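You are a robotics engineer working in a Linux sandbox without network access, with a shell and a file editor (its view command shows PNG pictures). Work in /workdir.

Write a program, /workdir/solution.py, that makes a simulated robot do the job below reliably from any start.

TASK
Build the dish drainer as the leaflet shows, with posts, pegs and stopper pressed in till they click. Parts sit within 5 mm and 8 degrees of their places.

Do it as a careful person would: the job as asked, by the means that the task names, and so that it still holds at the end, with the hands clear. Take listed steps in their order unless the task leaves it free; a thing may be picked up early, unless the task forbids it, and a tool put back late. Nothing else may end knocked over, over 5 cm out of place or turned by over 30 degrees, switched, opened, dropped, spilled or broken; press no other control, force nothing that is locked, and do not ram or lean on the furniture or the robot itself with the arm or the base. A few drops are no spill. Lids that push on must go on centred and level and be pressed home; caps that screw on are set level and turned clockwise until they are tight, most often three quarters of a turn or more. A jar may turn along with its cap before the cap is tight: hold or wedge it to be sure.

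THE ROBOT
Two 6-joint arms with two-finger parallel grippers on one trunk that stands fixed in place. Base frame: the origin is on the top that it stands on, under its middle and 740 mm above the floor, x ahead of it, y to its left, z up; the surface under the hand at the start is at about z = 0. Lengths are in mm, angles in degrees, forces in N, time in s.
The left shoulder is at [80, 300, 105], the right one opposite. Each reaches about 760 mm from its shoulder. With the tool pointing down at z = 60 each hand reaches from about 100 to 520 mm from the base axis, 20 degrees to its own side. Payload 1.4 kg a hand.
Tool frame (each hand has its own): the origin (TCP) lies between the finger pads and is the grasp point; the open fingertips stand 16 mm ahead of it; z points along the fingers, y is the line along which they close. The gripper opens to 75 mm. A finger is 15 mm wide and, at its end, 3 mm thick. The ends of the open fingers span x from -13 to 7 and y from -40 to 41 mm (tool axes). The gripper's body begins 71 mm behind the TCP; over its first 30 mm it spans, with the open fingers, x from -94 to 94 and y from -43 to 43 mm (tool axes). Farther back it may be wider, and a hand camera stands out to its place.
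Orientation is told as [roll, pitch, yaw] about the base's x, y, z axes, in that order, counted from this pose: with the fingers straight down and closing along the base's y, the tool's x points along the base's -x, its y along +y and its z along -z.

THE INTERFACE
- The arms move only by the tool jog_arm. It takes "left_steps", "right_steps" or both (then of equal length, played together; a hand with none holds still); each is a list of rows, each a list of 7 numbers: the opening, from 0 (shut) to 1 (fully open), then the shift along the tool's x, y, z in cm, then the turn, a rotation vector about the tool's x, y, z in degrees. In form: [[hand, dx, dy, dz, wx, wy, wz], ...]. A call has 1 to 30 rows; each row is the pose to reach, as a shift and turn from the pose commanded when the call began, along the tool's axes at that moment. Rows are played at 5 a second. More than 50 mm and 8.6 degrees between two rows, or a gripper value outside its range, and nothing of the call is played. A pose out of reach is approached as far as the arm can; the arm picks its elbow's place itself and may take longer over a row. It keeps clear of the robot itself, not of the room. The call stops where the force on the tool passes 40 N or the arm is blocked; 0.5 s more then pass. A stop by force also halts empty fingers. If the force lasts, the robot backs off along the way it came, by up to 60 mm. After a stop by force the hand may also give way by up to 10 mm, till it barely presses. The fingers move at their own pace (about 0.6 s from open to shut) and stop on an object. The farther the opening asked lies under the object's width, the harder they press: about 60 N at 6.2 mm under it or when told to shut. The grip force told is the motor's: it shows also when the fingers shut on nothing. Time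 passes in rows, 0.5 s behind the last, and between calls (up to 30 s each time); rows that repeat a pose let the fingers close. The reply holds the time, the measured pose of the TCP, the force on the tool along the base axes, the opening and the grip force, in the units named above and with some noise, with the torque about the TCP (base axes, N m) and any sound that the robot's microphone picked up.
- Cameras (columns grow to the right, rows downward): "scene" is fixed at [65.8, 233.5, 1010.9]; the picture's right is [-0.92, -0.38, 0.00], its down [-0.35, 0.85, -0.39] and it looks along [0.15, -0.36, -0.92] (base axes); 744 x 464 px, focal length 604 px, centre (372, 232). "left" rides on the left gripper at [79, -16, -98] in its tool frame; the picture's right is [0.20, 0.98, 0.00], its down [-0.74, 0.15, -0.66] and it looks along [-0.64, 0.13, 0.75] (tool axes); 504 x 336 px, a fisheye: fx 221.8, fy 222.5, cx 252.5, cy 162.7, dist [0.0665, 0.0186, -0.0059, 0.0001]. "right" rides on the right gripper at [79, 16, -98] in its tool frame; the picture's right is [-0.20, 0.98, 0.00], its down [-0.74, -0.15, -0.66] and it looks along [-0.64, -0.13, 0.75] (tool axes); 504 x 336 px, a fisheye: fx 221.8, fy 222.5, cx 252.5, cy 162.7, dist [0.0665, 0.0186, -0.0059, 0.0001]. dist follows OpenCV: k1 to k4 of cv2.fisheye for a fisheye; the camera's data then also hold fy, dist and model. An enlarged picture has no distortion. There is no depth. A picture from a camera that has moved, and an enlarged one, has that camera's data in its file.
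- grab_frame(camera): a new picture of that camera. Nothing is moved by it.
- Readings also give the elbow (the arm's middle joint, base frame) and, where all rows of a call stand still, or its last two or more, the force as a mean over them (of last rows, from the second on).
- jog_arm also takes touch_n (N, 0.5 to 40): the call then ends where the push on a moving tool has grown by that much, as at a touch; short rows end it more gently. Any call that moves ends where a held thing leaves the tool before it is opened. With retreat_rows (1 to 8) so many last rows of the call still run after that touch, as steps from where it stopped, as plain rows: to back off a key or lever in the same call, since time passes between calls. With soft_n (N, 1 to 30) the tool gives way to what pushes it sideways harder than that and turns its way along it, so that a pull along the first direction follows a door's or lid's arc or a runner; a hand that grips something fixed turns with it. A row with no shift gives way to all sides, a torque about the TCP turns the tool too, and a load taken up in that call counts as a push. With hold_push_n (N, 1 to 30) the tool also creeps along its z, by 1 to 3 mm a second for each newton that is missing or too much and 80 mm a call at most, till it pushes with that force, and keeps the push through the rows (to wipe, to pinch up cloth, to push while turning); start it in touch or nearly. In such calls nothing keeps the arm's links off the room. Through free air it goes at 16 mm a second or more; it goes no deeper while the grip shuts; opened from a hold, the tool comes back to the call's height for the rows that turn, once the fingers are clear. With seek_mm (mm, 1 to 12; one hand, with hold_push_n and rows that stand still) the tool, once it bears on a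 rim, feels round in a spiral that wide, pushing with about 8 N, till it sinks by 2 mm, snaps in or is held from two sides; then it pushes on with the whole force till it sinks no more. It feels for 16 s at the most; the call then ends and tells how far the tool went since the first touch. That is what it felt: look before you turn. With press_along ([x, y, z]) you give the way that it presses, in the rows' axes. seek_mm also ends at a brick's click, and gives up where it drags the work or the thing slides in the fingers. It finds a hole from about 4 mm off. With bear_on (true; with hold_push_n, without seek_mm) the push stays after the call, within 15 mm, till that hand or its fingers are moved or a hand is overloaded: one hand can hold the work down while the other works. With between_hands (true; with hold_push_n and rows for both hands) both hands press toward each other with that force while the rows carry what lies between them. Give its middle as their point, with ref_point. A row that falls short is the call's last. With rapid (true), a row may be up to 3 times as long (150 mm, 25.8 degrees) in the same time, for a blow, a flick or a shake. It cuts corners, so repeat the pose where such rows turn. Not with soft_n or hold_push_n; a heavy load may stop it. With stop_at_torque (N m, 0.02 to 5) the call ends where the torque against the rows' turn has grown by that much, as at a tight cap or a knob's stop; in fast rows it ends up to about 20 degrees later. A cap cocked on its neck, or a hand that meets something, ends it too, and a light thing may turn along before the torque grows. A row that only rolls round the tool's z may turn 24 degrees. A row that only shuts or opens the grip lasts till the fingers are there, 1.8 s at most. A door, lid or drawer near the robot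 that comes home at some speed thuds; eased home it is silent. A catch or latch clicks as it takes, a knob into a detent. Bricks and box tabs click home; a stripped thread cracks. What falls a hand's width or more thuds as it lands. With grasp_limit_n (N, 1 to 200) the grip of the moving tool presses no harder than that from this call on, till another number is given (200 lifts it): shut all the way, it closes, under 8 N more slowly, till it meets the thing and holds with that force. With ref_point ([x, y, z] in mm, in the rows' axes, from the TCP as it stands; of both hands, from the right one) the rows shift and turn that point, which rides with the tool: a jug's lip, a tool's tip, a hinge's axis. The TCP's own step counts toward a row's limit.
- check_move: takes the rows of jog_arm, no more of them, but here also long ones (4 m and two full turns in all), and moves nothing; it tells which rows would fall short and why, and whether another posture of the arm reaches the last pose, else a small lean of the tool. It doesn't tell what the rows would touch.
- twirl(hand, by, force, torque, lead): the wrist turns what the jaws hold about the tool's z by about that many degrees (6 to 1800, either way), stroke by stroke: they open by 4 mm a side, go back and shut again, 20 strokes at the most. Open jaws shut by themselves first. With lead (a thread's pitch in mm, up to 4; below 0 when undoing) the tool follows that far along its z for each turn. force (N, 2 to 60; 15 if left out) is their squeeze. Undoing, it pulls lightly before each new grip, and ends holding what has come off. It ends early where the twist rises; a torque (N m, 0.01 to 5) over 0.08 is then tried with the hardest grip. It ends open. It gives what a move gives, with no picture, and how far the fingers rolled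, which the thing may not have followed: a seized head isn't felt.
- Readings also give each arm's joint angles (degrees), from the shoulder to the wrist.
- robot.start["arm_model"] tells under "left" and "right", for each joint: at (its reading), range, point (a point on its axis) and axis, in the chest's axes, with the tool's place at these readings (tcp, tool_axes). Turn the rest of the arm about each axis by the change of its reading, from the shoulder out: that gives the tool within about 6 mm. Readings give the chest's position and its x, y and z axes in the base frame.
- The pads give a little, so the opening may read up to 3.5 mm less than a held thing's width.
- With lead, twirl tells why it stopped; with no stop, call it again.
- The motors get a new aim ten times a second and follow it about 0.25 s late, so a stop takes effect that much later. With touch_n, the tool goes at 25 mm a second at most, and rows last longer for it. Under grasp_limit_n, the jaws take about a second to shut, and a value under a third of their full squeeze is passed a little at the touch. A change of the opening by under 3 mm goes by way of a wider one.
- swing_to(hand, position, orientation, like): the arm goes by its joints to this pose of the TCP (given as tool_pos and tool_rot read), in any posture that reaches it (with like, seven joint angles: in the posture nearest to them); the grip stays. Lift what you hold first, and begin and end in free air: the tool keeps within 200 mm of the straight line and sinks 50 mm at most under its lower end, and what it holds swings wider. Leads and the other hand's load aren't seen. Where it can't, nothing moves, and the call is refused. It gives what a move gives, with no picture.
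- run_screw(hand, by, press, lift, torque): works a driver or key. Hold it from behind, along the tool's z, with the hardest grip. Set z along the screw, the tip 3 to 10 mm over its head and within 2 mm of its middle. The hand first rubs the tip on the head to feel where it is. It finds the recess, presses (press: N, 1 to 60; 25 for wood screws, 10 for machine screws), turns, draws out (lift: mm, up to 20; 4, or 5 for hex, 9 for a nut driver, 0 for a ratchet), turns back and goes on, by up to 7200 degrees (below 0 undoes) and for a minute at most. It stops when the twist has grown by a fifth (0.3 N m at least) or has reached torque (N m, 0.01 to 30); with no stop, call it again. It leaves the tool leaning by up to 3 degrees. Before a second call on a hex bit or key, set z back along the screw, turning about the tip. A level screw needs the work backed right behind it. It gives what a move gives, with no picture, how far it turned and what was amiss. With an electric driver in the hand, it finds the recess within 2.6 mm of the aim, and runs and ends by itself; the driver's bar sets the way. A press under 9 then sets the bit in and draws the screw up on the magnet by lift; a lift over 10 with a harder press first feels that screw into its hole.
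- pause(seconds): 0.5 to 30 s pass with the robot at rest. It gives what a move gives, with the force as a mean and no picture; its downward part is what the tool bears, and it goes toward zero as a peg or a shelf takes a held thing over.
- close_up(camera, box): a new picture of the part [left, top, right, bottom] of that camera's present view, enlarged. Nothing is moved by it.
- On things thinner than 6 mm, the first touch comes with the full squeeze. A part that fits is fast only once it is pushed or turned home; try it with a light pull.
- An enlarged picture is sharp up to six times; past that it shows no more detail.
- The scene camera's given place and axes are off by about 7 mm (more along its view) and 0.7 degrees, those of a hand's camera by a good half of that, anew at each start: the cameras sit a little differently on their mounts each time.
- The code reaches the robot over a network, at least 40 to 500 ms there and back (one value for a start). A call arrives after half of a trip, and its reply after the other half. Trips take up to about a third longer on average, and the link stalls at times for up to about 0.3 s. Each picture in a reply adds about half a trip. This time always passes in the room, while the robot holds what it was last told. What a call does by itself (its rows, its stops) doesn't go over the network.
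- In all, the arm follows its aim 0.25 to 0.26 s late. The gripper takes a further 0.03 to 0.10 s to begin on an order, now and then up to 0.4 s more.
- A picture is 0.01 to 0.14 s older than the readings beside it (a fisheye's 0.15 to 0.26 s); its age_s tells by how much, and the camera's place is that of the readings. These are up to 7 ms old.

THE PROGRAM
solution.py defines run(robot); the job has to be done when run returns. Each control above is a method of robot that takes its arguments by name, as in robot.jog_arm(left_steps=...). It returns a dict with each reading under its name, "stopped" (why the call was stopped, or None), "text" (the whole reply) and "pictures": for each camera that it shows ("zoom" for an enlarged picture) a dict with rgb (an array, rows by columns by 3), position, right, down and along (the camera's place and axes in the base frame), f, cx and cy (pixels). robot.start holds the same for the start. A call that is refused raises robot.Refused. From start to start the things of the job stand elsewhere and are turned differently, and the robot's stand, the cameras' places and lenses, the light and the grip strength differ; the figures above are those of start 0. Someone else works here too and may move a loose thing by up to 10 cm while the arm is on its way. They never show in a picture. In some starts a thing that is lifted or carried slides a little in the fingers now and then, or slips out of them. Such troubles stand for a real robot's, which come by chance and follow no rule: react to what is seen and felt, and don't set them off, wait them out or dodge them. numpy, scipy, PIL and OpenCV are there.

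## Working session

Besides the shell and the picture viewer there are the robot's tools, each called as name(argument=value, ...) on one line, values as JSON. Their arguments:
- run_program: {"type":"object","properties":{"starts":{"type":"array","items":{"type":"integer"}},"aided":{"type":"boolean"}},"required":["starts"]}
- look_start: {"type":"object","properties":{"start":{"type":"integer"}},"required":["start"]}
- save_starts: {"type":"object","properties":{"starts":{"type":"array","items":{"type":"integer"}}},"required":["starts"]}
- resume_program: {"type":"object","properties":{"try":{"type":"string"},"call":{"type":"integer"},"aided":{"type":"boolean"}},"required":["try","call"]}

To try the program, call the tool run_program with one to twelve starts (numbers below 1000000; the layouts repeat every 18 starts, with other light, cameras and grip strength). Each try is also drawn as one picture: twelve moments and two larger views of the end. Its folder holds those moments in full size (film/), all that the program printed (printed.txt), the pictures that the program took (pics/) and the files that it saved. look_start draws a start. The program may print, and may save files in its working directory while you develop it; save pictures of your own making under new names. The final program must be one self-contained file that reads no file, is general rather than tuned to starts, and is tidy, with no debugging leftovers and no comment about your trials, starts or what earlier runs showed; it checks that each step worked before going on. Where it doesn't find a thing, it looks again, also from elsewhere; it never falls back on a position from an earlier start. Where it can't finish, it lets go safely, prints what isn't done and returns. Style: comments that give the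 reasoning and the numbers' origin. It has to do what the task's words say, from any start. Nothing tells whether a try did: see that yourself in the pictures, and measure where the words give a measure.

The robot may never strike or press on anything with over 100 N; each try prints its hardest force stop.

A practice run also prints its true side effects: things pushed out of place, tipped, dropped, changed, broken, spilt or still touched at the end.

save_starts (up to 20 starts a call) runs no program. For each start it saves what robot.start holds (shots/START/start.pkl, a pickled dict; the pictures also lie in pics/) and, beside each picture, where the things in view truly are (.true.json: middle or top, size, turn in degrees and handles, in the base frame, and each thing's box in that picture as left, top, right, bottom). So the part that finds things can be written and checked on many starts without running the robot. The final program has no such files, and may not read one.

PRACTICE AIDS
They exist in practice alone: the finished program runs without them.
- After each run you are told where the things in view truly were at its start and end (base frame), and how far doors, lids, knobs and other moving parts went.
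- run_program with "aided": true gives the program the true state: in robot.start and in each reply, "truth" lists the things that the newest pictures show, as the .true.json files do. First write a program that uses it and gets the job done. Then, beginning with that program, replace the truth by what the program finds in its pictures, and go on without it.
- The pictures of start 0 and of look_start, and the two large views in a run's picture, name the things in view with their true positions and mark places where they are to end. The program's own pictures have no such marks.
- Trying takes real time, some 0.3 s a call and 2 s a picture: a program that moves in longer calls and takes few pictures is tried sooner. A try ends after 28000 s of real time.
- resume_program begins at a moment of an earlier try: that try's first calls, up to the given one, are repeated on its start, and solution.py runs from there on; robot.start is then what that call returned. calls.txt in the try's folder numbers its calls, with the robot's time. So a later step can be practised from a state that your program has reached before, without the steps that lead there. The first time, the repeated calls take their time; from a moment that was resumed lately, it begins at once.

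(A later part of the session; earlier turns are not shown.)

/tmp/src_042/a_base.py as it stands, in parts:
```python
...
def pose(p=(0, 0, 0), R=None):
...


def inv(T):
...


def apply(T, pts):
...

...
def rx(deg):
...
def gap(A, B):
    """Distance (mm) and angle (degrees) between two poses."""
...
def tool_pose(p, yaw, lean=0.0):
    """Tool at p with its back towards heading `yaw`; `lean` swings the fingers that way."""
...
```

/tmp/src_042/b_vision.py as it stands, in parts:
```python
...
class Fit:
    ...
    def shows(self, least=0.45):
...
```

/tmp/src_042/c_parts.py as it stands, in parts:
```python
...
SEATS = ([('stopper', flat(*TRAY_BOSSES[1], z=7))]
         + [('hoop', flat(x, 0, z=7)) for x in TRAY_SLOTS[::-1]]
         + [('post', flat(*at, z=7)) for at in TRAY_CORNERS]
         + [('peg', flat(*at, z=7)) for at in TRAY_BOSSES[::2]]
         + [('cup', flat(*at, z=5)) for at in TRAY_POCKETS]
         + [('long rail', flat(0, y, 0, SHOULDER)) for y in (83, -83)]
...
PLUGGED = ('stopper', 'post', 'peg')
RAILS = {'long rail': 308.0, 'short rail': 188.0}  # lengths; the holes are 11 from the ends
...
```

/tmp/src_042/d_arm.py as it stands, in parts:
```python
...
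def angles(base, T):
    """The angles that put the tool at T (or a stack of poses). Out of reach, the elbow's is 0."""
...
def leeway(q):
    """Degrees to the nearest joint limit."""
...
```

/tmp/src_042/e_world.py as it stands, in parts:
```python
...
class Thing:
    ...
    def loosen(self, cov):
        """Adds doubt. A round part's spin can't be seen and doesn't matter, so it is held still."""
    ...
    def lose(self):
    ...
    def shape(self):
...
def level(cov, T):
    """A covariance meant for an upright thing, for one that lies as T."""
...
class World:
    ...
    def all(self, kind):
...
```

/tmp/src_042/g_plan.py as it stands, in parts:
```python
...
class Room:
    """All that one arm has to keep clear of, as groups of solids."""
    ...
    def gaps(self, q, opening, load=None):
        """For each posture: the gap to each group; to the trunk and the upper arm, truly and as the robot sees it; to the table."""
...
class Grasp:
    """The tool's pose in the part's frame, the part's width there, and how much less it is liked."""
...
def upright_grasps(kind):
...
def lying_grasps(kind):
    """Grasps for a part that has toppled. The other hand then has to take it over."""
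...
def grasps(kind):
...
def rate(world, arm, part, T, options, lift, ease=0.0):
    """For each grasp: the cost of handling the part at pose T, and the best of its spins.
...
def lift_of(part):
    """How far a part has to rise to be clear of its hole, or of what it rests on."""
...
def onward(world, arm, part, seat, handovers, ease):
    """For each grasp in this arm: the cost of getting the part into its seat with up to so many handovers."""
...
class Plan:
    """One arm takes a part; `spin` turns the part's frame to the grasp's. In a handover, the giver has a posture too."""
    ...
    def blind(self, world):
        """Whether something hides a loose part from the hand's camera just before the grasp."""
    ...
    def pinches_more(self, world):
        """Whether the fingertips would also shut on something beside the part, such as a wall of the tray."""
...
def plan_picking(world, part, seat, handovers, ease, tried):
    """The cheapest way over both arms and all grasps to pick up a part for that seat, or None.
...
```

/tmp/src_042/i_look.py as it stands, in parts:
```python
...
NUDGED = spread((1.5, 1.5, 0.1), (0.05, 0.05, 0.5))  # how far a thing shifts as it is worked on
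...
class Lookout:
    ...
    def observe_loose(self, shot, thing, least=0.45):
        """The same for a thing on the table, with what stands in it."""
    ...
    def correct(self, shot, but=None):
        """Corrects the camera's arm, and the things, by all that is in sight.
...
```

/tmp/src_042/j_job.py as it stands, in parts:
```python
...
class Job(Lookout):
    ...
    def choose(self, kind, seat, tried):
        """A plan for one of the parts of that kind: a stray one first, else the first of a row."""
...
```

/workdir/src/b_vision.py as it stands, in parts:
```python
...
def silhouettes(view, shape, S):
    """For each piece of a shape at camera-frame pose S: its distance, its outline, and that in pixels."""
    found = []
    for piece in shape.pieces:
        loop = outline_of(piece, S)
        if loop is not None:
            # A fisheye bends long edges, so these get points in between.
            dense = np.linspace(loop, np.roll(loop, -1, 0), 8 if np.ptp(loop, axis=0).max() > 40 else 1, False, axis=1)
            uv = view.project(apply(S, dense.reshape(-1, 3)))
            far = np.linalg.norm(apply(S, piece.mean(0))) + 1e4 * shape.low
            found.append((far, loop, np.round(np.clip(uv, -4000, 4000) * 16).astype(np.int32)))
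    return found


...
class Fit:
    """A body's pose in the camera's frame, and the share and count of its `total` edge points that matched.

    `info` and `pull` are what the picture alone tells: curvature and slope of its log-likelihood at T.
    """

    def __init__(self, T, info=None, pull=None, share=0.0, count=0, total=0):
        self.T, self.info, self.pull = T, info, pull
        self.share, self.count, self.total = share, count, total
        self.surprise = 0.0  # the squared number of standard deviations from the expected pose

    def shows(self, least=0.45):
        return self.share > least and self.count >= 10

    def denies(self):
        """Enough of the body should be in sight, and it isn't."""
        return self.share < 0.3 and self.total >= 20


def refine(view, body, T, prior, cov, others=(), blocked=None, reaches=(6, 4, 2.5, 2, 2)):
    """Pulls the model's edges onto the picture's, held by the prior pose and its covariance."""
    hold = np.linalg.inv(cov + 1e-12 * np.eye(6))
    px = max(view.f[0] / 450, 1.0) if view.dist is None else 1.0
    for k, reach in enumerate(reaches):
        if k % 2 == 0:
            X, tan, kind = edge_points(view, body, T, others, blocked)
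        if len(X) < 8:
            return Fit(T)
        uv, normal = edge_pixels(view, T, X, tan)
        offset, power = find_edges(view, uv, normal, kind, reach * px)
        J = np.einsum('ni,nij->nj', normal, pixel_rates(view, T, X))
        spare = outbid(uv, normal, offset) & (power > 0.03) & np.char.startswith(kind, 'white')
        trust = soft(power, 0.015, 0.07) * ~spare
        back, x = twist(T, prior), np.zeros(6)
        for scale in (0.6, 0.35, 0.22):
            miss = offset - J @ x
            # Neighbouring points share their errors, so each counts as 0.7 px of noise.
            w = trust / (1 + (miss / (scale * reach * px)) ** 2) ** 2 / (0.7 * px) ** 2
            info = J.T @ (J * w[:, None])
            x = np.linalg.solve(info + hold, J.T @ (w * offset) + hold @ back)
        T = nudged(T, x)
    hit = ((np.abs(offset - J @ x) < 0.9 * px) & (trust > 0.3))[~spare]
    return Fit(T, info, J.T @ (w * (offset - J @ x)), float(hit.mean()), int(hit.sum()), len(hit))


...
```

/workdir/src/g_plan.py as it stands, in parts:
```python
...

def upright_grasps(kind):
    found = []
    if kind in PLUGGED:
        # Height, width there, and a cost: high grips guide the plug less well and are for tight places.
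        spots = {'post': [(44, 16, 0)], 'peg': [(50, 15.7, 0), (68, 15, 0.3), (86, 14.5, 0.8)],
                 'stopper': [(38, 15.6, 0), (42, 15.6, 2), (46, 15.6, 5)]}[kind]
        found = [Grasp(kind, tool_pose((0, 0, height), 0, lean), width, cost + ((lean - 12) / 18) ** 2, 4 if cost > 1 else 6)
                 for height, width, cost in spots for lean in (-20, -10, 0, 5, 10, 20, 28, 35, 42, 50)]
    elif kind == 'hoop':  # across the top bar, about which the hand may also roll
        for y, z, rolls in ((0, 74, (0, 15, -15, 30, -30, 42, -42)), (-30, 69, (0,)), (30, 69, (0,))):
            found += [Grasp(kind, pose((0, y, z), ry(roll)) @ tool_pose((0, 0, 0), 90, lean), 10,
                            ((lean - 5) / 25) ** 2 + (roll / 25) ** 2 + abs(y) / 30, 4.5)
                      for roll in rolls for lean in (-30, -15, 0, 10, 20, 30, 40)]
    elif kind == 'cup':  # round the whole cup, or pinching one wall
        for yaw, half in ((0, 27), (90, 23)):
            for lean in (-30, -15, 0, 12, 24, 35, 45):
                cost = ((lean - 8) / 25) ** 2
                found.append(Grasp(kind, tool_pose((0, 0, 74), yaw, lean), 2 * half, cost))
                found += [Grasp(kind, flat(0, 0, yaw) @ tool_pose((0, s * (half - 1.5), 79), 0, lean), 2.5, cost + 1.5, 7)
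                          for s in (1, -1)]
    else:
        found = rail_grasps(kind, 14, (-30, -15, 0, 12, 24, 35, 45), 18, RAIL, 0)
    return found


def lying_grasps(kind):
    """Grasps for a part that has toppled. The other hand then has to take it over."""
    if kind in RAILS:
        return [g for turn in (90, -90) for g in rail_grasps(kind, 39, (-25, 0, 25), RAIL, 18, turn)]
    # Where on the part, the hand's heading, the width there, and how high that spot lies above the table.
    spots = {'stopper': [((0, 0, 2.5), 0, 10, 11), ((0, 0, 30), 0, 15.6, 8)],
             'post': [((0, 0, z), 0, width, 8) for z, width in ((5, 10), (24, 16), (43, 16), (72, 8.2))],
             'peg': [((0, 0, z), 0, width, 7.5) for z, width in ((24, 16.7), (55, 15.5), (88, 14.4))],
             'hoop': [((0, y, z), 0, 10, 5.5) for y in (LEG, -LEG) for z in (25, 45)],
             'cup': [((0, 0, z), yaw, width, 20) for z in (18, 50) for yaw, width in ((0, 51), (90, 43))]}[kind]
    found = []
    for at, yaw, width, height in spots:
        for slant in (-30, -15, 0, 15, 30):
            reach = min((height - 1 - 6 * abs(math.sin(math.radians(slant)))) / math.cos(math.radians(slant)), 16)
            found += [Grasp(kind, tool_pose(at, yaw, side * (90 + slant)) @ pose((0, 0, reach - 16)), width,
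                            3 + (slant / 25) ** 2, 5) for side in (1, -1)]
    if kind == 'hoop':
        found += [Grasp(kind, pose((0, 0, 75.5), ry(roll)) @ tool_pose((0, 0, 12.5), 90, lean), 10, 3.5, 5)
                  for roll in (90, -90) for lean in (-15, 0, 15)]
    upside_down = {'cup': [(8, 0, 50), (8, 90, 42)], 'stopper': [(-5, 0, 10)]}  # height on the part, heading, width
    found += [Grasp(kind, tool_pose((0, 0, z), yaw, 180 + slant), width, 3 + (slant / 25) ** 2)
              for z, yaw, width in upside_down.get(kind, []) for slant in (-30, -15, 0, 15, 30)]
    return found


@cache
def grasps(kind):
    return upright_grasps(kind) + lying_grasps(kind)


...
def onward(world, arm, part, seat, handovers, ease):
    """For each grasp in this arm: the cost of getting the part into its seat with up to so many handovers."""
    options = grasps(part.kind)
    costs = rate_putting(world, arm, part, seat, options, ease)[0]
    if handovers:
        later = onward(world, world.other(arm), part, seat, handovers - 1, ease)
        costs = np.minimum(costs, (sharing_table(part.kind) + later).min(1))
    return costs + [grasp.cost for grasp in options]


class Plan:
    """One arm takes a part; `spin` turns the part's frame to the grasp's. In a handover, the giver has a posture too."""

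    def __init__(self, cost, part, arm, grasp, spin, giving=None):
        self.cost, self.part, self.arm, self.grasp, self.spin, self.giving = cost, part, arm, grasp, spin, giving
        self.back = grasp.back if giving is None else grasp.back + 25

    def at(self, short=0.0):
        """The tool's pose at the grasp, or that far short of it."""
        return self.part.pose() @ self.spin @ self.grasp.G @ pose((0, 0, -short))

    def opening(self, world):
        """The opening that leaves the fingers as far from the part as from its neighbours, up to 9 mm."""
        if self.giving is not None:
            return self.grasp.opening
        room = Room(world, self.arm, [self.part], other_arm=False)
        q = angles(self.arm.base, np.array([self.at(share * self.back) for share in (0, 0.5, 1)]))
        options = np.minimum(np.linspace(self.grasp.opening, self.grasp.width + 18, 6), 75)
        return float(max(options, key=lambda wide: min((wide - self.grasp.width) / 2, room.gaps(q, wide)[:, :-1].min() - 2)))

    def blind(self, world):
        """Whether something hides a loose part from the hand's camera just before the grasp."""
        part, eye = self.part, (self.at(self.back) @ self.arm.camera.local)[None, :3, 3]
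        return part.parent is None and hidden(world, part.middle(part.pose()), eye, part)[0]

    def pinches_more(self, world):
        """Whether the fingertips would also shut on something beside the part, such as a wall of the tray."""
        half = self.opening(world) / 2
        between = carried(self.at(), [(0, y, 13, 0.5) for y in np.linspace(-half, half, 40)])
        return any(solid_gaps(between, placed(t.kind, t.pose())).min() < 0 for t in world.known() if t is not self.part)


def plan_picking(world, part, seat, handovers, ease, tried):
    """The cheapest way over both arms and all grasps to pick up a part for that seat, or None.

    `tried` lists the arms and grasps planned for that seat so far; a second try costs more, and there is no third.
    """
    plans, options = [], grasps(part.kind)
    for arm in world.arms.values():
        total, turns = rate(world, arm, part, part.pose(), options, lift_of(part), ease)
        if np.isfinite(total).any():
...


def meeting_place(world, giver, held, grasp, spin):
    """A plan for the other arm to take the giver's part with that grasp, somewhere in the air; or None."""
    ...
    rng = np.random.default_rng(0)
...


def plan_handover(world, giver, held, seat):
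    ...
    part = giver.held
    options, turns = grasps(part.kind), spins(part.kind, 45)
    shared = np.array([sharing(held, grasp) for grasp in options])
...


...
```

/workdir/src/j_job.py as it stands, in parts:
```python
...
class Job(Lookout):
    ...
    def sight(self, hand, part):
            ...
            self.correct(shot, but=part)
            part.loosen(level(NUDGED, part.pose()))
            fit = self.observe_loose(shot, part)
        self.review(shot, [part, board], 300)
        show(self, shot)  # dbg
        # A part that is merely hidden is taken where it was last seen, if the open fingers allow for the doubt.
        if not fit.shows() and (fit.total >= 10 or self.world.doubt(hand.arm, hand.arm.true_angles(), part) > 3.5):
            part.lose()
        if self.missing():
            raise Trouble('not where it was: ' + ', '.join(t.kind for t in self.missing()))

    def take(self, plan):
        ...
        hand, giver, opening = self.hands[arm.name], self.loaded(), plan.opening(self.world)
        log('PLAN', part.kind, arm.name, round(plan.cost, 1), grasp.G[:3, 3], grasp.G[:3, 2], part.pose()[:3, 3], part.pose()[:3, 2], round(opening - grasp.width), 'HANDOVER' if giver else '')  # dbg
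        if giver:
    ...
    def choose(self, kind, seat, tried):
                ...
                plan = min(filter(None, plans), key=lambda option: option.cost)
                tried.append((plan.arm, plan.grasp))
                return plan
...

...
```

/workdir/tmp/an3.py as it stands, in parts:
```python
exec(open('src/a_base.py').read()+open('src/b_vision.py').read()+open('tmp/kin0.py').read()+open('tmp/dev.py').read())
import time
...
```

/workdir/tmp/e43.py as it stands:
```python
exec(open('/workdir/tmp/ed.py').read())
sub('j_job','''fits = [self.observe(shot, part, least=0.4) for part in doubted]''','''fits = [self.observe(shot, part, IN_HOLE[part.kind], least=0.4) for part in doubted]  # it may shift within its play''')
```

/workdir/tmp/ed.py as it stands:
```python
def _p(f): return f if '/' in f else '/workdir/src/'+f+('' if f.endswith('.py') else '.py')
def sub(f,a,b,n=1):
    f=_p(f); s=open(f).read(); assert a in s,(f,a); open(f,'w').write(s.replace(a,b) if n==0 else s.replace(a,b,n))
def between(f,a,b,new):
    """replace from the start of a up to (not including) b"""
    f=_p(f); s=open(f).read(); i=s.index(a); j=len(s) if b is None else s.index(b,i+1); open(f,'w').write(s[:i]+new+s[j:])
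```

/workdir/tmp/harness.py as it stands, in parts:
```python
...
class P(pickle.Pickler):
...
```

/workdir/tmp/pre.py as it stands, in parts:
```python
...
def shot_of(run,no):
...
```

```bash
cd /workdir && export OMP_NUM_THREADS=1 OPENBLAS_NUM_THREADS=1; cat > tmp/t32.py <<'E'
exec(open('/workdir/tmp/pre.py').read())
def log(*a): pass
for run,no in (('042_start160',40),('042_start170',41)):
    w,s=shot_of(run,no); p=w.all('stopper')[0]; P=p.pose(); print(run,P[:3,3],P[:3,2], w.jars)
    rng=np.random.default_rng(0); n=30000
    R=Rotation.random(4*n,rng).as_matrix(); R=R[R[:,2,2]<-0.3][:n]; n=len(R)
    for zz in (3,16,30):
      for opening in (0,28):
        c=apply(P,(0,0,zz)); c[2]=4
        T=np.tile(np.eye(4),(n,1,1)); T[:,:3,:3]=R; T[:,:3,3]=c-16*R[:,:,2]
        for arm in w.arms.values():
            room=Room(w,arm,[p],other_arm=False); q=angles(arm.base,T); lw=room.leeway(q); ok=np.flatnonzero(lw>2)[:4000]
            if not len(ok): continue
            g=room.gaps(q[ok],opening); m=np.minimum(g[:,:-1].min(1),np.where(g[:,-1]>-2,40,-20)); b=np.argsort(-m)
            good=ok[m>0.5]
            skew=np.degrees(np.arcsin(np.abs(R[good][:,:,1]@P[:3,2]))); roll=np.degrees(np.arcsin(np.abs(R[good][:,2,1]))); tilt=np.degrees(np.arccos(-R[good][:,2,2]))
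            print(' ',zz,opening,arm.name,len(ok),len(good),'best',np.round(m[b[0]],1),'col',g[b[0],:-1].argmin()-g.shape[1],'z',np.round(R[ok[b[0]]][:,2],2),'y',np.round(R[ok[b[0]]][:,1],2),
                  *(['skew',np.round(np.percentile(skew,[0,50,100])),'roll',np.round(np.percentile(roll,[0,50,100])),'tilt',np.round(np.percentile(tilt,[0,50,100]))] if len(good) else []))
E
python3 tmp/t32.py
```

```text
042_start160 [ 110.52 -359.46   13.06] [ 0.44  0.89 -0.15] [array([320.21,  89.51, 105.  ]), array([406.31,  87.96, 105.  ]), array([491.89,  86.15, 105.  ])]
  3 0 left 3165 0 best -32.3 col -13 z [-0.65 -0.7  -0.3 ] y [ 0.69 -0.37 -0.63]
  3 0 right 4000 36 best 10.6 col -32 z [-0.38  0.49 -0.79] y [-0.01  0.85  0.53] skew [16. 37. 58.] roll [17. 36. 50.] tilt [28. 40. 52.]
  3 28 left 3165 0 best -41.3 col -13 z [-0.58 -0.72 -0.39] y [ 0.42  0.15 -0.9 ]
  3 28 right 4000 4 best 8.8 col -4 z [-0.27  0.38 -0.88] y [0.07 0.92 0.38] skew [40. 47. 53.] roll [18. 20. 22.] tilt [28. 31. 36.]
  16 0 left 3544 0 best -25.3 col -13 z [-0.65 -0.68 -0.33] y [ 0.65 -0.27 -0.71]
  16 0 right 4000 58 best 13.5 col -4 z [-0.2   0.52 -0.83] y [0.07 0.85 0.52] skew [ 1. 34. 55.] roll [19. 42. 58.] tilt [29. 44. 59.]
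  16 28 left 3544 0 best -31.5 col -13 z [-0.65 -0.7  -0.3 ] y [ 0.34  0.1  -0.94]
  16 28 right 4000 3 best 8.3 col -32 z [-0.41  0.27 -0.87] y [-0.15  0.92  0.36] skew [33. 40. 44.] roll [19. 19. 21.] tilt [29. 32. 32.]
  30 0 left 3913 0 best -20.0 col -13 z [-0.63 -0.71 -0.32] y [ 0.62 -0.21 -0.75]
  30 0 right 4000 146 best 12.6 col -2 z [-0.29  0.53 -0.8 ] y [-0.13  0.8   0.58] skew [ 1. 30. 72.] roll [13. 44. 56.] tilt [20. 47. 61.]
  30 28 left 3913 0 best -27.7 col -13 z [-0.63 -0.7  -0.33] y [ 0.05  0.39 -0.92]
  30 28 right 4000 5 best 2.9 col -32 z [-0.5  -0.02 -0.86] y [-0.55  0.78  0.3 ] skew [24. 40. 68.] roll [18. 19. 24.] tilt [20. 30. 32.]
042_start170 [252.13 359.76  11.78] [-0.8  -0.59 -0.13] [array([325.5, 338.1, 105. ]), array([413.2 , 342.28, 105.  ]), array([490.68, 341.72, 105.  ])]
  3 0 left 4000 50 best 8.3 col -8 z [ 0.25  0.8  -0.54] y [-0.21  0.59  0.78] skew [ 2. 55. 78.] roll [ 6. 34. 61.] tilt [33. 44. 63.]
  3 0 right 2333 0 best -5.5 col -13 z [-0.04  0.69 -0.72] y [0.65 0.57 0.5 ]
  3 28 left 4000 2 best 3.1 col -9 z [ 0.03  0.66 -0.75] y [0.99 0.07 0.11] skew [58. 58. 58.] roll [ 6. 11. 15.] tilt [42. 42. 42.]
  3 28 right 2333 0 best -20.0 col -13 z [-0.2   0.73 -0.65] y [-0.63 -0.61 -0.49]
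  16 0 left 4000 71 best 13.3 col -8 z [-0.06  0.59 -0.81] y [0.78 0.53 0.33] skew [ 0. 52. 80.] roll [ 0. 33. 61.] tilt [30. 44. 62.]
  16 0 right 2660 1 best 2.8 col -12 z [-0.11  0.9  -0.43] y [-0.53  0.31  0.79] skew [8. 8. 8.] roll [52. 52. 52.] tilt [65. 65. 65.]
  16 28 left 4000 2 best 6.8 col -30 z [ 0.15  0.65 -0.74] y [0.96 0.07 0.25] skew [58. 58. 58.] roll [ 6. 11. 15.] tilt [42. 42. 42.]
  16 28 right 2660 0 best -15.3 col -13 z [ 0.19  0.7  -0.69] y [-0.88  0.43  0.19]
  30 0 left 4000 98 best 20.1 col -12 z [ 0.09  0.81 -0.58] y [-0.41  0.57  0.72] skew [ 0. 37. 86.] roll [ 0. 26. 61.] tilt [21. 42. 62.]
  30 0 right 2989 6 best 4.5 col -35 z [-0.2   0.88 -0.42] y [-0.48  0.29  0.83] skew [ 5.  8. 38.] roll [17. 54. 58.] tilt [48. 65. 67.]
  30 28 left 4000 15 best 8.4 col -30 z [-0.08  0.56 -0.82] y [0.91 0.38 0.18] skew [14. 58. 86.] roll [ 0.  6. 22.] tilt [28. 39. 45.]
  30 28 right 2989 0 best -20.0 col -30 z [-0.35  0.88 -0.3 ] y [-0.54 -0.46 -0.71]
```

```bash
cd /workdir && export OMP_NUM_THREADS=1 OPENBLAS_NUM_THREADS=1; cat > tmp/t33.py <<'E'
exec(open('/workdir/tmp/pre.py').read())
import time
def log(*a): pass
def skewed(skews, slants, spots=(((0, 0, 2.5), 0, 10, 11), ((0, 0, 30), 0, 15.6, 8))):
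    found=[]
    for at,yaw,width,height in spots:
        for slant in slants:
            reach = min((height - 1 - 6 * abs(math.sin(math.radians(slant)))) / math.cos(math.radians(slant)), 16)
            for side in (1,-1):
                G=tool_pose((0,0,0), yaw, side * (90 + slant)) @ pose((0, 0, reach - 16))
                for skew in skews:
                    a=math.radians(abs(skew))
                    g=Grasp('stopper', pose(at, rx(skew)) @ G, width, 3 + (slant / 25) ** 2+ (skew/25)**2, 4+ (width/math.cos(a)-width+10*math.tan(a))/2); g.tag=(at[2],side,slant,skew,round(g.opening))
                    found.append(g)
    return found
if __name__=='__main__':
  for run,no in (('042_start160',40),('042_start170',41)):
    w,s=shot_of(run,no); p=w.all('stopper')[0]; print(run,p.known,p.pose()[:3,3],p.pose()[:3,2])
    opts=skewed((-50,-35,-20,0,20,35,50),(-45,-30,-15,0,15,30,45))
    for ease in (0,3):
        for arm in w.arms.values():
            t0=time.time()
            c,t=rate(w,arm,p,p.pose(),opts,lift_of(p),ease)
            print('  ',ease,arm.name,round(time.time()-t0,1),[(opts[k].tag,round(c[k],1),round(math.degrees(math.asin((p.pose()@t[k]@opts[k].G)[2,1])))) for k in np.argsort(c)[:6] if np.isfinite(c[k])])
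E
python3 tmp/t33.py | sed 's/np.float64//g'
```

```text
042_start160 True [ 110.52 -359.46   13.06] [ 0.44  0.89 -0.15]
   0 left 0.2 []
   0 right 0.7 []
   3 left 0.2 []
   3 right 1.4 [((2.5, 1, 15, 35, 27), (19.2), 29), ((2.5, 1, 30, 20, 22), (20.6), 49)]
042_start170 True [252.13 359.76  11.78] [-0.8  -0.59 -0.13]
   0 left 0.8 [((30, 1, -30, -50, 44), (5.9), 4)]
   0 right 0.1 []
   3 left 1.4 [((30, 1, -45, -50, 44), (3.2), 14), ((30, 1, -30, -20, 28), (4.3), -7), ((30, 1, -30, -50, 44), (5.2), -1), ((30, -1, -30, 20, 28), (9.3), 14), ((30, 1, -30, -35, 34), (9.5), 2), ((30, 1, -15, -50, 44), (13.0), -10)]
   3 right 0.1 []
```

```bash
cd /workdir && export OMP_NUM_THREADS=1 OPENBLAS_NUM_THREADS=1; cat > tmp/e1.py <<'E'
exec(open('/workdir/tmp/ed.py').read())
# rail holes
sub('b_vision','''    `info` and `pull` are what the picture alone tells: curvature and slope of its log-likelihood at T.
    """

    def __init__(self, T, info=None, pull=None, share=0.0, count=0, total=0):
        self.T, self.info, self.pull = T, info, pull
        self.share, self.count, self.total = share, count, total
''','''    `info` and `pull` are what the picture alone tells: curvature and slope of its log-likelihood at T.
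    """

    def __init__(self, T, info=None, pull=None, share=0.0, count=0, total=0, rims=()):
        self.T, self.info, self.pull = T, info, pull
        self.share, self.count, self.total = share, count, total
        self.rims = rims     # for each of the points on a hole's rim, whether it matched
''')
sub('b_vision','''float(hit.mean()), int(hit.sum()), len(hit))''','''float(hit.mean()), int(hit.sum()), len(hit),
               hit[kind[~spare] == 'bore'])''')
sub('j_job','''            part.loosen(level(NUDGED, part.pose()))
            fit = self.observe_loose(shot, part)
''','''            part.loosen(level(NUDGED, part.pose()))
            was = part.pose()
            fit = self.observe_loose(shot, part)
            # A rail that has been moved lengthwise still matches in its long edges; only a hole tells where it is.
            if part.kind in RAILS and was[2, 2] > 0.7 and sum(fit.rims) < 2:
                if len(fit.rims) >= 6 or gap(was, part.pose())[0] > 5:
                    log('  NO HOLE', len(fit.rims), gap(was, part.pose())[0])  # dbg
                    part.lose()
''')
sub('j_job','''        if not fit.shows() and (fit.total >= 10 or''','''        if part.known and not fit.shows() and (fit.total >= 10 or''')
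# skewed grasps
sub('g_plan','''def lying_grasps(kind):
    """Grasps for a part that has toppled. The other hand then has to take it over."""
''','''def lying_grasps(kind, skew):
    """Grasps for a part that has toppled, `skew` degrees from square to it. The other hand then has to take it over."""
''')
sub('g_plan','''    found = []
    for at, yaw, width, height in spots:
        for slant in (-30, -15, 0, 15, 30):
            reach = min((height - 1 - 6 * abs(math.sin(math.radians(slant)))) / math.cos(math.radians(slant)), 16)
            found += [Grasp(kind, tool_pose(at, yaw, side * (90 + slant)) @ pose((0, 0, reach - 16)), width,
                            3 + (slant / 25) ** 2, 5) for side in (1, -1)]
''','''    found, askew = [], math.radians(abs(skew))
    for at, yaw, width, height in spots:
        spare = 5 + (width / math.cos(askew) - width + 10 * math.tan(askew)) / 2  # a fingertip is 10 wide
        for slant in (-30, -15, 0, 15, 30):
            reach = min((height - 1 - 6 * abs(math.sin(math.radians(slant)))) / math.cos(math.radians(slant)), 16)
            found += [Grasp(kind, pose(at, rx(skew)) @ tool_pose((0, 0, 0), yaw, side * (90 + slant)) @ pose((0, 0, reach - 16)),
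                            width, 3 + (slant / 25) ** 2, spare) for side in (1, -1)]
''')
sub('g_plan','''def grasps(kind):
    return upright_grasps(kind) + lying_grasps(kind)
''','''def grasps(kind, skew=0):
    return upright_grasps(kind) + lying_grasps(kind, skew)
''')
between('g_plan','class Plan:','    def blind(self','''class Plan:
    """One arm takes a part; `spin` turns the part's frame to the grasp's. In a handover, the giver has a posture too.

    The fingers come as `entry` says; where that is askew, they swing the part square as they shut.
    """

    def __init__(self, cost, part, arm, grasp, spin, giving=None, entry=None):
        self.cost, self.part, self.arm, self.grasp, self.spin, self.giving = cost, part, arm, grasp, spin, giving
        self.entry = entry or grasp
        self.back = self.entry.back + (0 if giving is None else 25)

    def at(self, short=0.0):
        """The tool's pose at the grasp, or that far short of it."""
        return self.part.pose() @ self.spin @ self.entry.G @ pose((0, 0, -short))

    def opening(self, world):
        """The opening that leaves the fingers as far from the part as from its neighbours, up to 9 mm."""
        if self.giving is not None or self.entry is not self.grasp:
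            return self.entry.opening
        room = Room(world, self.arm, [self.part], other_arm=False)
        q = angles(self.arm.base, np.array([self.at(share * self.back) for share in (0, 0.5, 1)]))
        options = np.minimum(np.linspace(self.grasp.opening, self.grasp.width + 18, 6), 75)
        return float(max(options, key=lambda wide: min((wide - self.grasp.width) / 2, room.gaps(q, wide)[:, :-1].min() - 2)))

''')
between('g_plan','def plan_picking','def meeting_place','''def plan_picking(world, part, seat, handovers, ease, tried, skews=(0,)):
    """The cheapest way over both arms and all grasps to pick up a part for that seat, or None.

    `tried` lists the arms and grasps planned for that seat so far; a second try costs more, and there is no third.
    """
    plans = []
    for arm, skew in product(world.arms.values(), skews):
        options, entries = grasps(part.kind, 0), grasps(part.kind, skew)
        total, turns = rate(world, arm, part, part.pose(), entries, lift_of(part), ease)
        if np.isfinite(total).any():
            total += onward(world, arm, part, seat, handovers, ease) + (skew / 20) ** 2
            total = (total + 1) * [{0: 1, 1: 2.5}.get(tried.count((arm, g)), np.inf) for g in entries]
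            plans += [Plan(float(total[k]), part, arm, options[k], turns[k], entry=entries[k])
                      for k in np.flatnonzero(np.isfinite(total))]
    plans.sort(key=lambda plan: plan.cost + 10 * plan.blind(world))
    best = next((plan for plan in plans if not plan.pinches_more(world)), None)
    if best is None and ease and skews == (0,) and part.astray and part.kind in PLUGGED:  # it has rolled into a tight place
        return plan_picking(world, part, seat, handovers, ease, tried, (-50, -35, -20, 20, 35, 50))
    return best


''')
sub('g_plan','def grasps(kind, skew=0):','def grasps(kind, skew):')
sub('g_plan','grasps(kind)\n    table','grasps(kind, 0)\n    table')
sub('g_plan','    options = grasps(part.kind)\n','    options = grasps(part.kind, 0)\n')
sub('g_plan','options, turns = grasps(part.kind), spins','options, turns = grasps(part.kind, 0), spins')
sub('j_job','tried.append((plan.arm, plan.grasp))','tried.append((plan.arm, plan.entry))')
sub('j_job',"'HANDOVER' if giver else '')","'HANDOVER' if giver else '', 'SKEWED' if plan.entry is not grasp else '', plan.entry.G[:3, 1], at()[:3, 1])")
E
python3 tmp/e1.py; sed -n 1,32p src/a_base.py; grep -n "grasps(" src/*.py; cat tmp/m5.py; cat tmp/m3.py; cat build.sh final.sh
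```

```text
"""Builds the dish drainer in the leaflet's order: stopper, hoops, posts, pegs, cups, long rails, short rails.

Things are found by their colour and measured by fitting their edges to the pictures. For each part
the program picks the arm and grasp with the most room, aims the part at its seat by eye, lowers it,
and presses plugs till they click. Every step is checked by ear, eye or grip; after a failed one it
looks at the table again and goes on from what it sees. Lengths are in mm, poses are 4 x 4 matrices.
"""

import copy
import math
from functools import cache, cached_property

import numpy as np
import cv2
from scipy.linalg import block_diag
from scipy.spatial.distance import cdist
from scipy.spatial.transform import Rotation

# ---------------------------------------------------------------- rigid motions


def rot(vec):
    """Rotation matrix of a rotation vector in radians."""
    return cv2.Rodrigues(np.asarray(vec, float).reshape(3, 1))[0]


def rotvec(R):
    v = 0.5 * np.array([R[2, 1] - R[1, 2], R[0, 2] - R[2, 0], R[1, 0] - R[0, 1]])
    sine, cosine = math.sqrt(v @ v), 0.5 * (R[0, 0] + R[1, 1] + R[2, 2] - 1)
    if cosine < -0.9:  # near half a turn, v loses the axis
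        return Rotation.from_matrix(R[:3, :3]).as_rotvec()
    return v * math.atan2(sine, cosine) / max(sine, 1e-15)
src/g_plan.py:183:def rail_grasps(kind, step, leans, width, height, turn):
src/g_plan.py:195:def upright_grasps(kind):
src/g_plan.py:216:        found = rail_grasps(kind, 14, (-30, -15, 0, 12, 24, 35, 45), 18, RAIL, 0)
src/g_plan.py:220:def lying_grasps(kind, skew):
src/g_plan.py:223:        return [g for turn in (90, -90) for g in rail_grasps(kind, 39, (-25, 0, 25), RAIL, 18, turn)]
src/g_plan.py:247:def grasps(kind, skew):
src/g_plan.py:248:    return upright_grasps(kind) + lying_grasps(kind, skew)
src/g_plan.py:316:    options = grasps(kind, 0)
src/g_plan.py:325:    options = grasps(part.kind, 0)
src/g_plan.py:376:        options, entries = grasps(part.kind, 0), grasps(part.kind, skew)
src/g_plan.py:415:    options, turns = grasps(part.kind, 0), spins(part.kind, 45)
CASES = {('026_start57', 33): [0], ('026_start55', 409): [15, 16], ('026_start59', 348): [15, 16]}
def main(robot):
    for (name, call), seats in CASES.items():
        rec = {r[0]: r for r in pickle.load(open('/workdir/runs/%s/rec.pkl' % name, 'rb'))}
        t = [rec[k][3].get('t') for k in range(call, call - 5, -1) if rec[k][3].get('t') is not None][0]
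        if abs(t - robot.start.get('t', -99)) < 4:
            break
    else:
        print('no case', robot.start.get('t')); return
    N['calls'] = call
    job = undump('/workdir/runs/%s/st/job%04d.pkl' % (name, call))
    for k in seats:
        job.mount(*SEATS[k]); mark(job, 'done %d' % k)
        print(k, job.world.done(SEATS[k][1]))
    job.finish()
def main(robot):
    whole_job(robot)
#!/bin/bash
# build.sh MAIN : development build with the harness and an experiment's main()
cd /workdir; cat src/*.py tmp/harness.py "$1" > solution.py; python3 -m pyflakes solution.py 2>/dev/null | head; python3 -c "import ast;ast.parse(open('solution.py').read())"
#!/bin/bash
# final.sh : the finished program, without the harness and the logging lines
cd /workdir; cat src/*.py | grep -v '# dbg$' > solution.py; python3 tmp/lint.py; python3 -c "import ast;ast.parse(open('solution.py').read())"
grep -n "log(\|show(\|mark(\|keep(\|open(\|dbg\|pickle" solution.py; wc solution.py
```

```bash
cd /workdir && export OMP_NUM_THREADS=1 OPENBLAS_NUM_THREADS=1; sed -i 's/^from functools import cache, cached_property$/from functools import cache, cached_property\nfrom itertools import product/' src/a_base.py; ls runs/042_start170/st | grep job | head -3; ls runs/042_start160/st | grep job | head -3; sed -i "1s/.*/CASES = {('042_start170', 17): [0], ('042_start160', 18): [0]}/" tmp/m5.py; ./build.sh tmp/m5.py; cat > tmp/t34.py <<'E'
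exec(open('/workdir/tmp/pre.py').read())
import time
def log(*a): pass
for run,no in (('042_start160',40),('042_start170',41)):
    w,s=shot_of(run,no); p=w.all('stopper')[0]
    j=Job.__new__(Job); j.world=w; t0=time.time()
    try:
        plan=j.choose('stopper',SEATS[0][1],[]); print(run,plan.cost,plan.arm.name,plan.entry is not plan.grasp,plan.at()[:3,1],plan.at()[:3,2],plan.opening(w),plan.back,time.time()-t0)
    except Trouble as e: print(run,e)
class L(Lookout):
    def __init__(s,w): s.world=w
for run,no in (('042_start164',314),('042_start164',463),('042_start159',306),('042_start159',328)):
  try:
    w,s=shot_of(run,no); tcp=s.arm.pose()[:3,3]
    r=min([r for r in w.all('long rail') if r.parent is None],key=lambda r: np.abs(apply(inv(r.pose()),tcp))[1])
    l=L(w); l.correct(s,but=r); was=r.pose(); fit=l.observe_loose(s,r); print(run,no,fit.share,sum(fit.rims),len(fit.rims),gap(was,r.pose()))
  except FileNotFoundError: pass
E
python3 tmp/t34.py
```

```text
job0017.pkl
job0082.pkl
job0120.pkl
job0018.pkl
job0038.pkl
job0039.pkl
042_start160 58.60724768943559 right True [-0.4   0.89  0.23] [-0.4   0.05 -0.91] 36.04615896677581 30 8.815401792526245
042_start170 34.90516785496641 left True [ 0.84 -0.54 -0.12] [ 0.27  0.59 -0.76] 30.24087559328625 30 6.053959131240845
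042_start164 314 0.5104166666666666 0 9 (12.586062148647876, 0.3819259607470631)
042_start164 463 0.8469387755102041 0 9 (1.9216579676907586, 0.202113219338579)
042_start159 306 1.0 0 0 (0.05094552937868129, 0.02460214459080746)
```

resume_program(try="042_start170", call=17)

```text
start 170: the program ran to its end; ended at 252 s after 57 calls; force stops 0; side effects: none; picture: runs/043_start170/film.png
truly, at the start (base frame, mm): drip tray middle [412.0, -67.0, 11.0], turned -92.0 degrees; plate hoop middle [248.0, -361.0, 47.0], turned 17.0 degrees; plate hoop middle [282.0, -351.0, 47.0], turned 17.0 degrees; plate hoop middle [317.0, -341.0, 47.0], turned 17.0 degrees; plate hoop middle [351.0, -330.0, 47.0], turned 17.0 degrees; plate hoop middle [386.0, -320.0, 47.0], turned 17.0 degrees; plate hoop middle [420.0, -310.0, 47.0], turned 17.0 degrees; cutlery cup middle [156.0, -355.0, 40.0], turned 15.0 degrees; cutlery cup middle [79.0, -136.0, 40.0], turned -133.0 degrees; long rail middle [188.0, -18.0, 7.0], turned -96.0 degrees; short rail middle [422.0, 131.0, 7.0], turned -5.0 degrees; long rail middle [271.0, -37.0, 7.0], turned -91.0 degrees; short rail middle [323.0, 198.0, 7.0], turned -4.0 degrees; corner post middle [374.0, 278.0, 50.0], turned 84.0 degrees; corner post middle [418.0, 273.0, 50.0], turned 84.0 degrees; corner post middle [461.0, 269.0, 50.0], turned 84.0 degrees
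truly, at the end (base frame, mm): drip tray middle [412.0, -67.0, 11.0], turned -92.0 degrees; plate hoop middle [248.0, -361.0, 47.0], turned 17.0 degrees; plate hoop middle [282.0, -351.0, 47.0], turned 17.0 degrees; plate hoop middle [317.0, -341.0, 47.0], turned 17.0 degrees; plate hoop middle [351.0, -330.0, 47.0], turned 17.0 degrees; plate hoop middle [386.0, -320.0, 47.0], turned 17.0 degrees; plate hoop middle [420.0, -310.0, 47.0], turned 17.0 degrees; cutlery cup middle [156.0, -355.0, 40.0], turned 15.0 degrees; cutlery cup middle [79.0, -136.0, 40.0], turned -133.0 degrees; long rail middle [188.0, -18.0, 7.0], turned -96.0 degrees; short rail middle [422.0, 131.0, 7.0], turned -5.0 degrees; long rail middle [271.0, -37.0, 7.0], turned -91.0 degrees; short rail middle [323.0, 198.0, 7.0], turned -4.0 degrees; corner post middle [374.0, 278.0, 50.0], turned 84.0 degrees; corner post middle [418.0, 273.0, 50.0], turned 84.0 degrees; corner post middle [461.0, 269.0, 50.0], turned 84.0 degrees
stopper: not found: stopper
stopper: no way to take the stopper
Traceback (most recent call last):
  File "solution.py", line 2973, in run
    try: main(spy)
         ~~~~^^^^^
  File "solution.py", line 2989, in main
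    job.mount(*SEATS[k]); mark(job, 'done %d' % k)
    ~~~~~~~~~^^^^^^^^^^^
  File "solution.py", line 2819, in mount
    self.take(self.choose(kind, seat, tried))
              ~~~~~~~~~~~^^^^^^^^^^^^^^^^^^^
  File "solution.py", line 2749, in choose
    raise DeadEnd('no way to take the ' + kind)
sol.DeadEnd: no way to take the stopper
```

resume_program(try="042_start160", call=18)

```text
start 160: the program ran to its end; ended at 389 s after 56 calls; force stops 0; side effects: none; picture: runs/044_start160/film.png
truly, at the start (base frame, mm): drip tray middle [412.0, -256.0, 11.0], turned -87.0 degrees; plate hoop middle [307.0, -591.0, 47.0], turned -9.0 degrees; plate hoop middle [342.0, -597.0, 47.0], turned -9.0 degrees; plate hoop middle [378.0, -603.0, 47.0], turned -9.0 degrees; plate hoop middle [413.0, -609.0, 47.0], turned -9.0 degrees; plate hoop middle [449.0, -615.0, 47.0], turned -9.0 degrees; plate hoop middle [484.0, -621.0, 47.0], turned -9.0 degrees; cutlery cup middle [89.0, -445.0, 40.0], turned 64.0 degrees; cutlery cup middle [202.0, -629.0, 40.0], turned 146.0 degrees; long rail middle [199.0, -303.0, 7.0], turned -92.0 degrees; short rail middle [132.0, -161.0, 7.0], turned -96.0 degrees; long rail middle [261.0, -317.0, 7.0], turned -84.0 degrees; short rail middle [396.0, -66.0, 7.0], turned 0.0 degrees; corner post middle [146.0, -22.0, 50.0], turned 91.0 degrees; corner post middle [190.0, -22.0, 50.0], turned 91.0 degrees; corner post middle [234.0, -21.0, 50.0], turned 91.0 degrees
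truly, at the end (base frame, mm): drip tray middle [412.0, -256.0, 11.0], turned -87.0 degrees; plate hoop middle [307.0, -591.0, 47.0], turned -9.0 degrees; plate hoop middle [342.0, -597.0, 47.0], turned -9.0 degrees; plate hoop middle [378.0, -603.0, 47.0], turned -9.0 degrees; plate hoop middle [413.0, -609.0, 47.0], turned -9.0 degrees; plate hoop middle [449.0, -615.0, 47.0], turned -9.0 degrees; plate hoop middle [484.0, -621.0, 47.0], turned -9.0 degrees; cutlery cup middle [202.0, -629.0, 40.0], turned 146.0 degrees; long rail middle [199.0, -303.0, 7.0], turned -92.0 degrees; short rail middle [132.0, -161.0, 7.0], turned -96.0 degrees; long rail middle [261.0, -317.0, 7.0], turned -84.0 degrees; short rail middle [396.0, -66.0, 7.0], turned 0.0 degrees; corner post middle [146.0, -22.0, 50.0], turned 91.0 degrees; corner post middle [190.0, -22.0, 50.0], turned 91.0 degrees; corner post middle [234.0, -21.0, 50.0], turned 91.0 degrees; corner post middle [278.0, -21.0, 50.0], turned 91.0 degrees
stopper: out of reach
stopper: not found: rack, long rail, long rail, short rail, short rail, cup, cup, stopper
stopper: no way to take the stopper
Traceback (most recent call last):
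  File "solution.py", line 2973, in run
    try: main(spy)
         ~~~~^^^^^
  File "solution.py", line 2989, in main
    job.mount(*SEATS[k]); mark(job, 'done %d' % k)
    ~~~~~~~~~^^^^^^^^^^^
  File "solution.py", line 2819, in mount
    self.take(self.choose(kind, seat, tried))
              ~~~~~~~~~~~^^^^^^^^^^^^^^^^^^^
  File "solution.py", line 2749, in choose
    raise DeadEnd('no way to take the ' + kind)
sol.DeadEnd: no way to take the stopper
```

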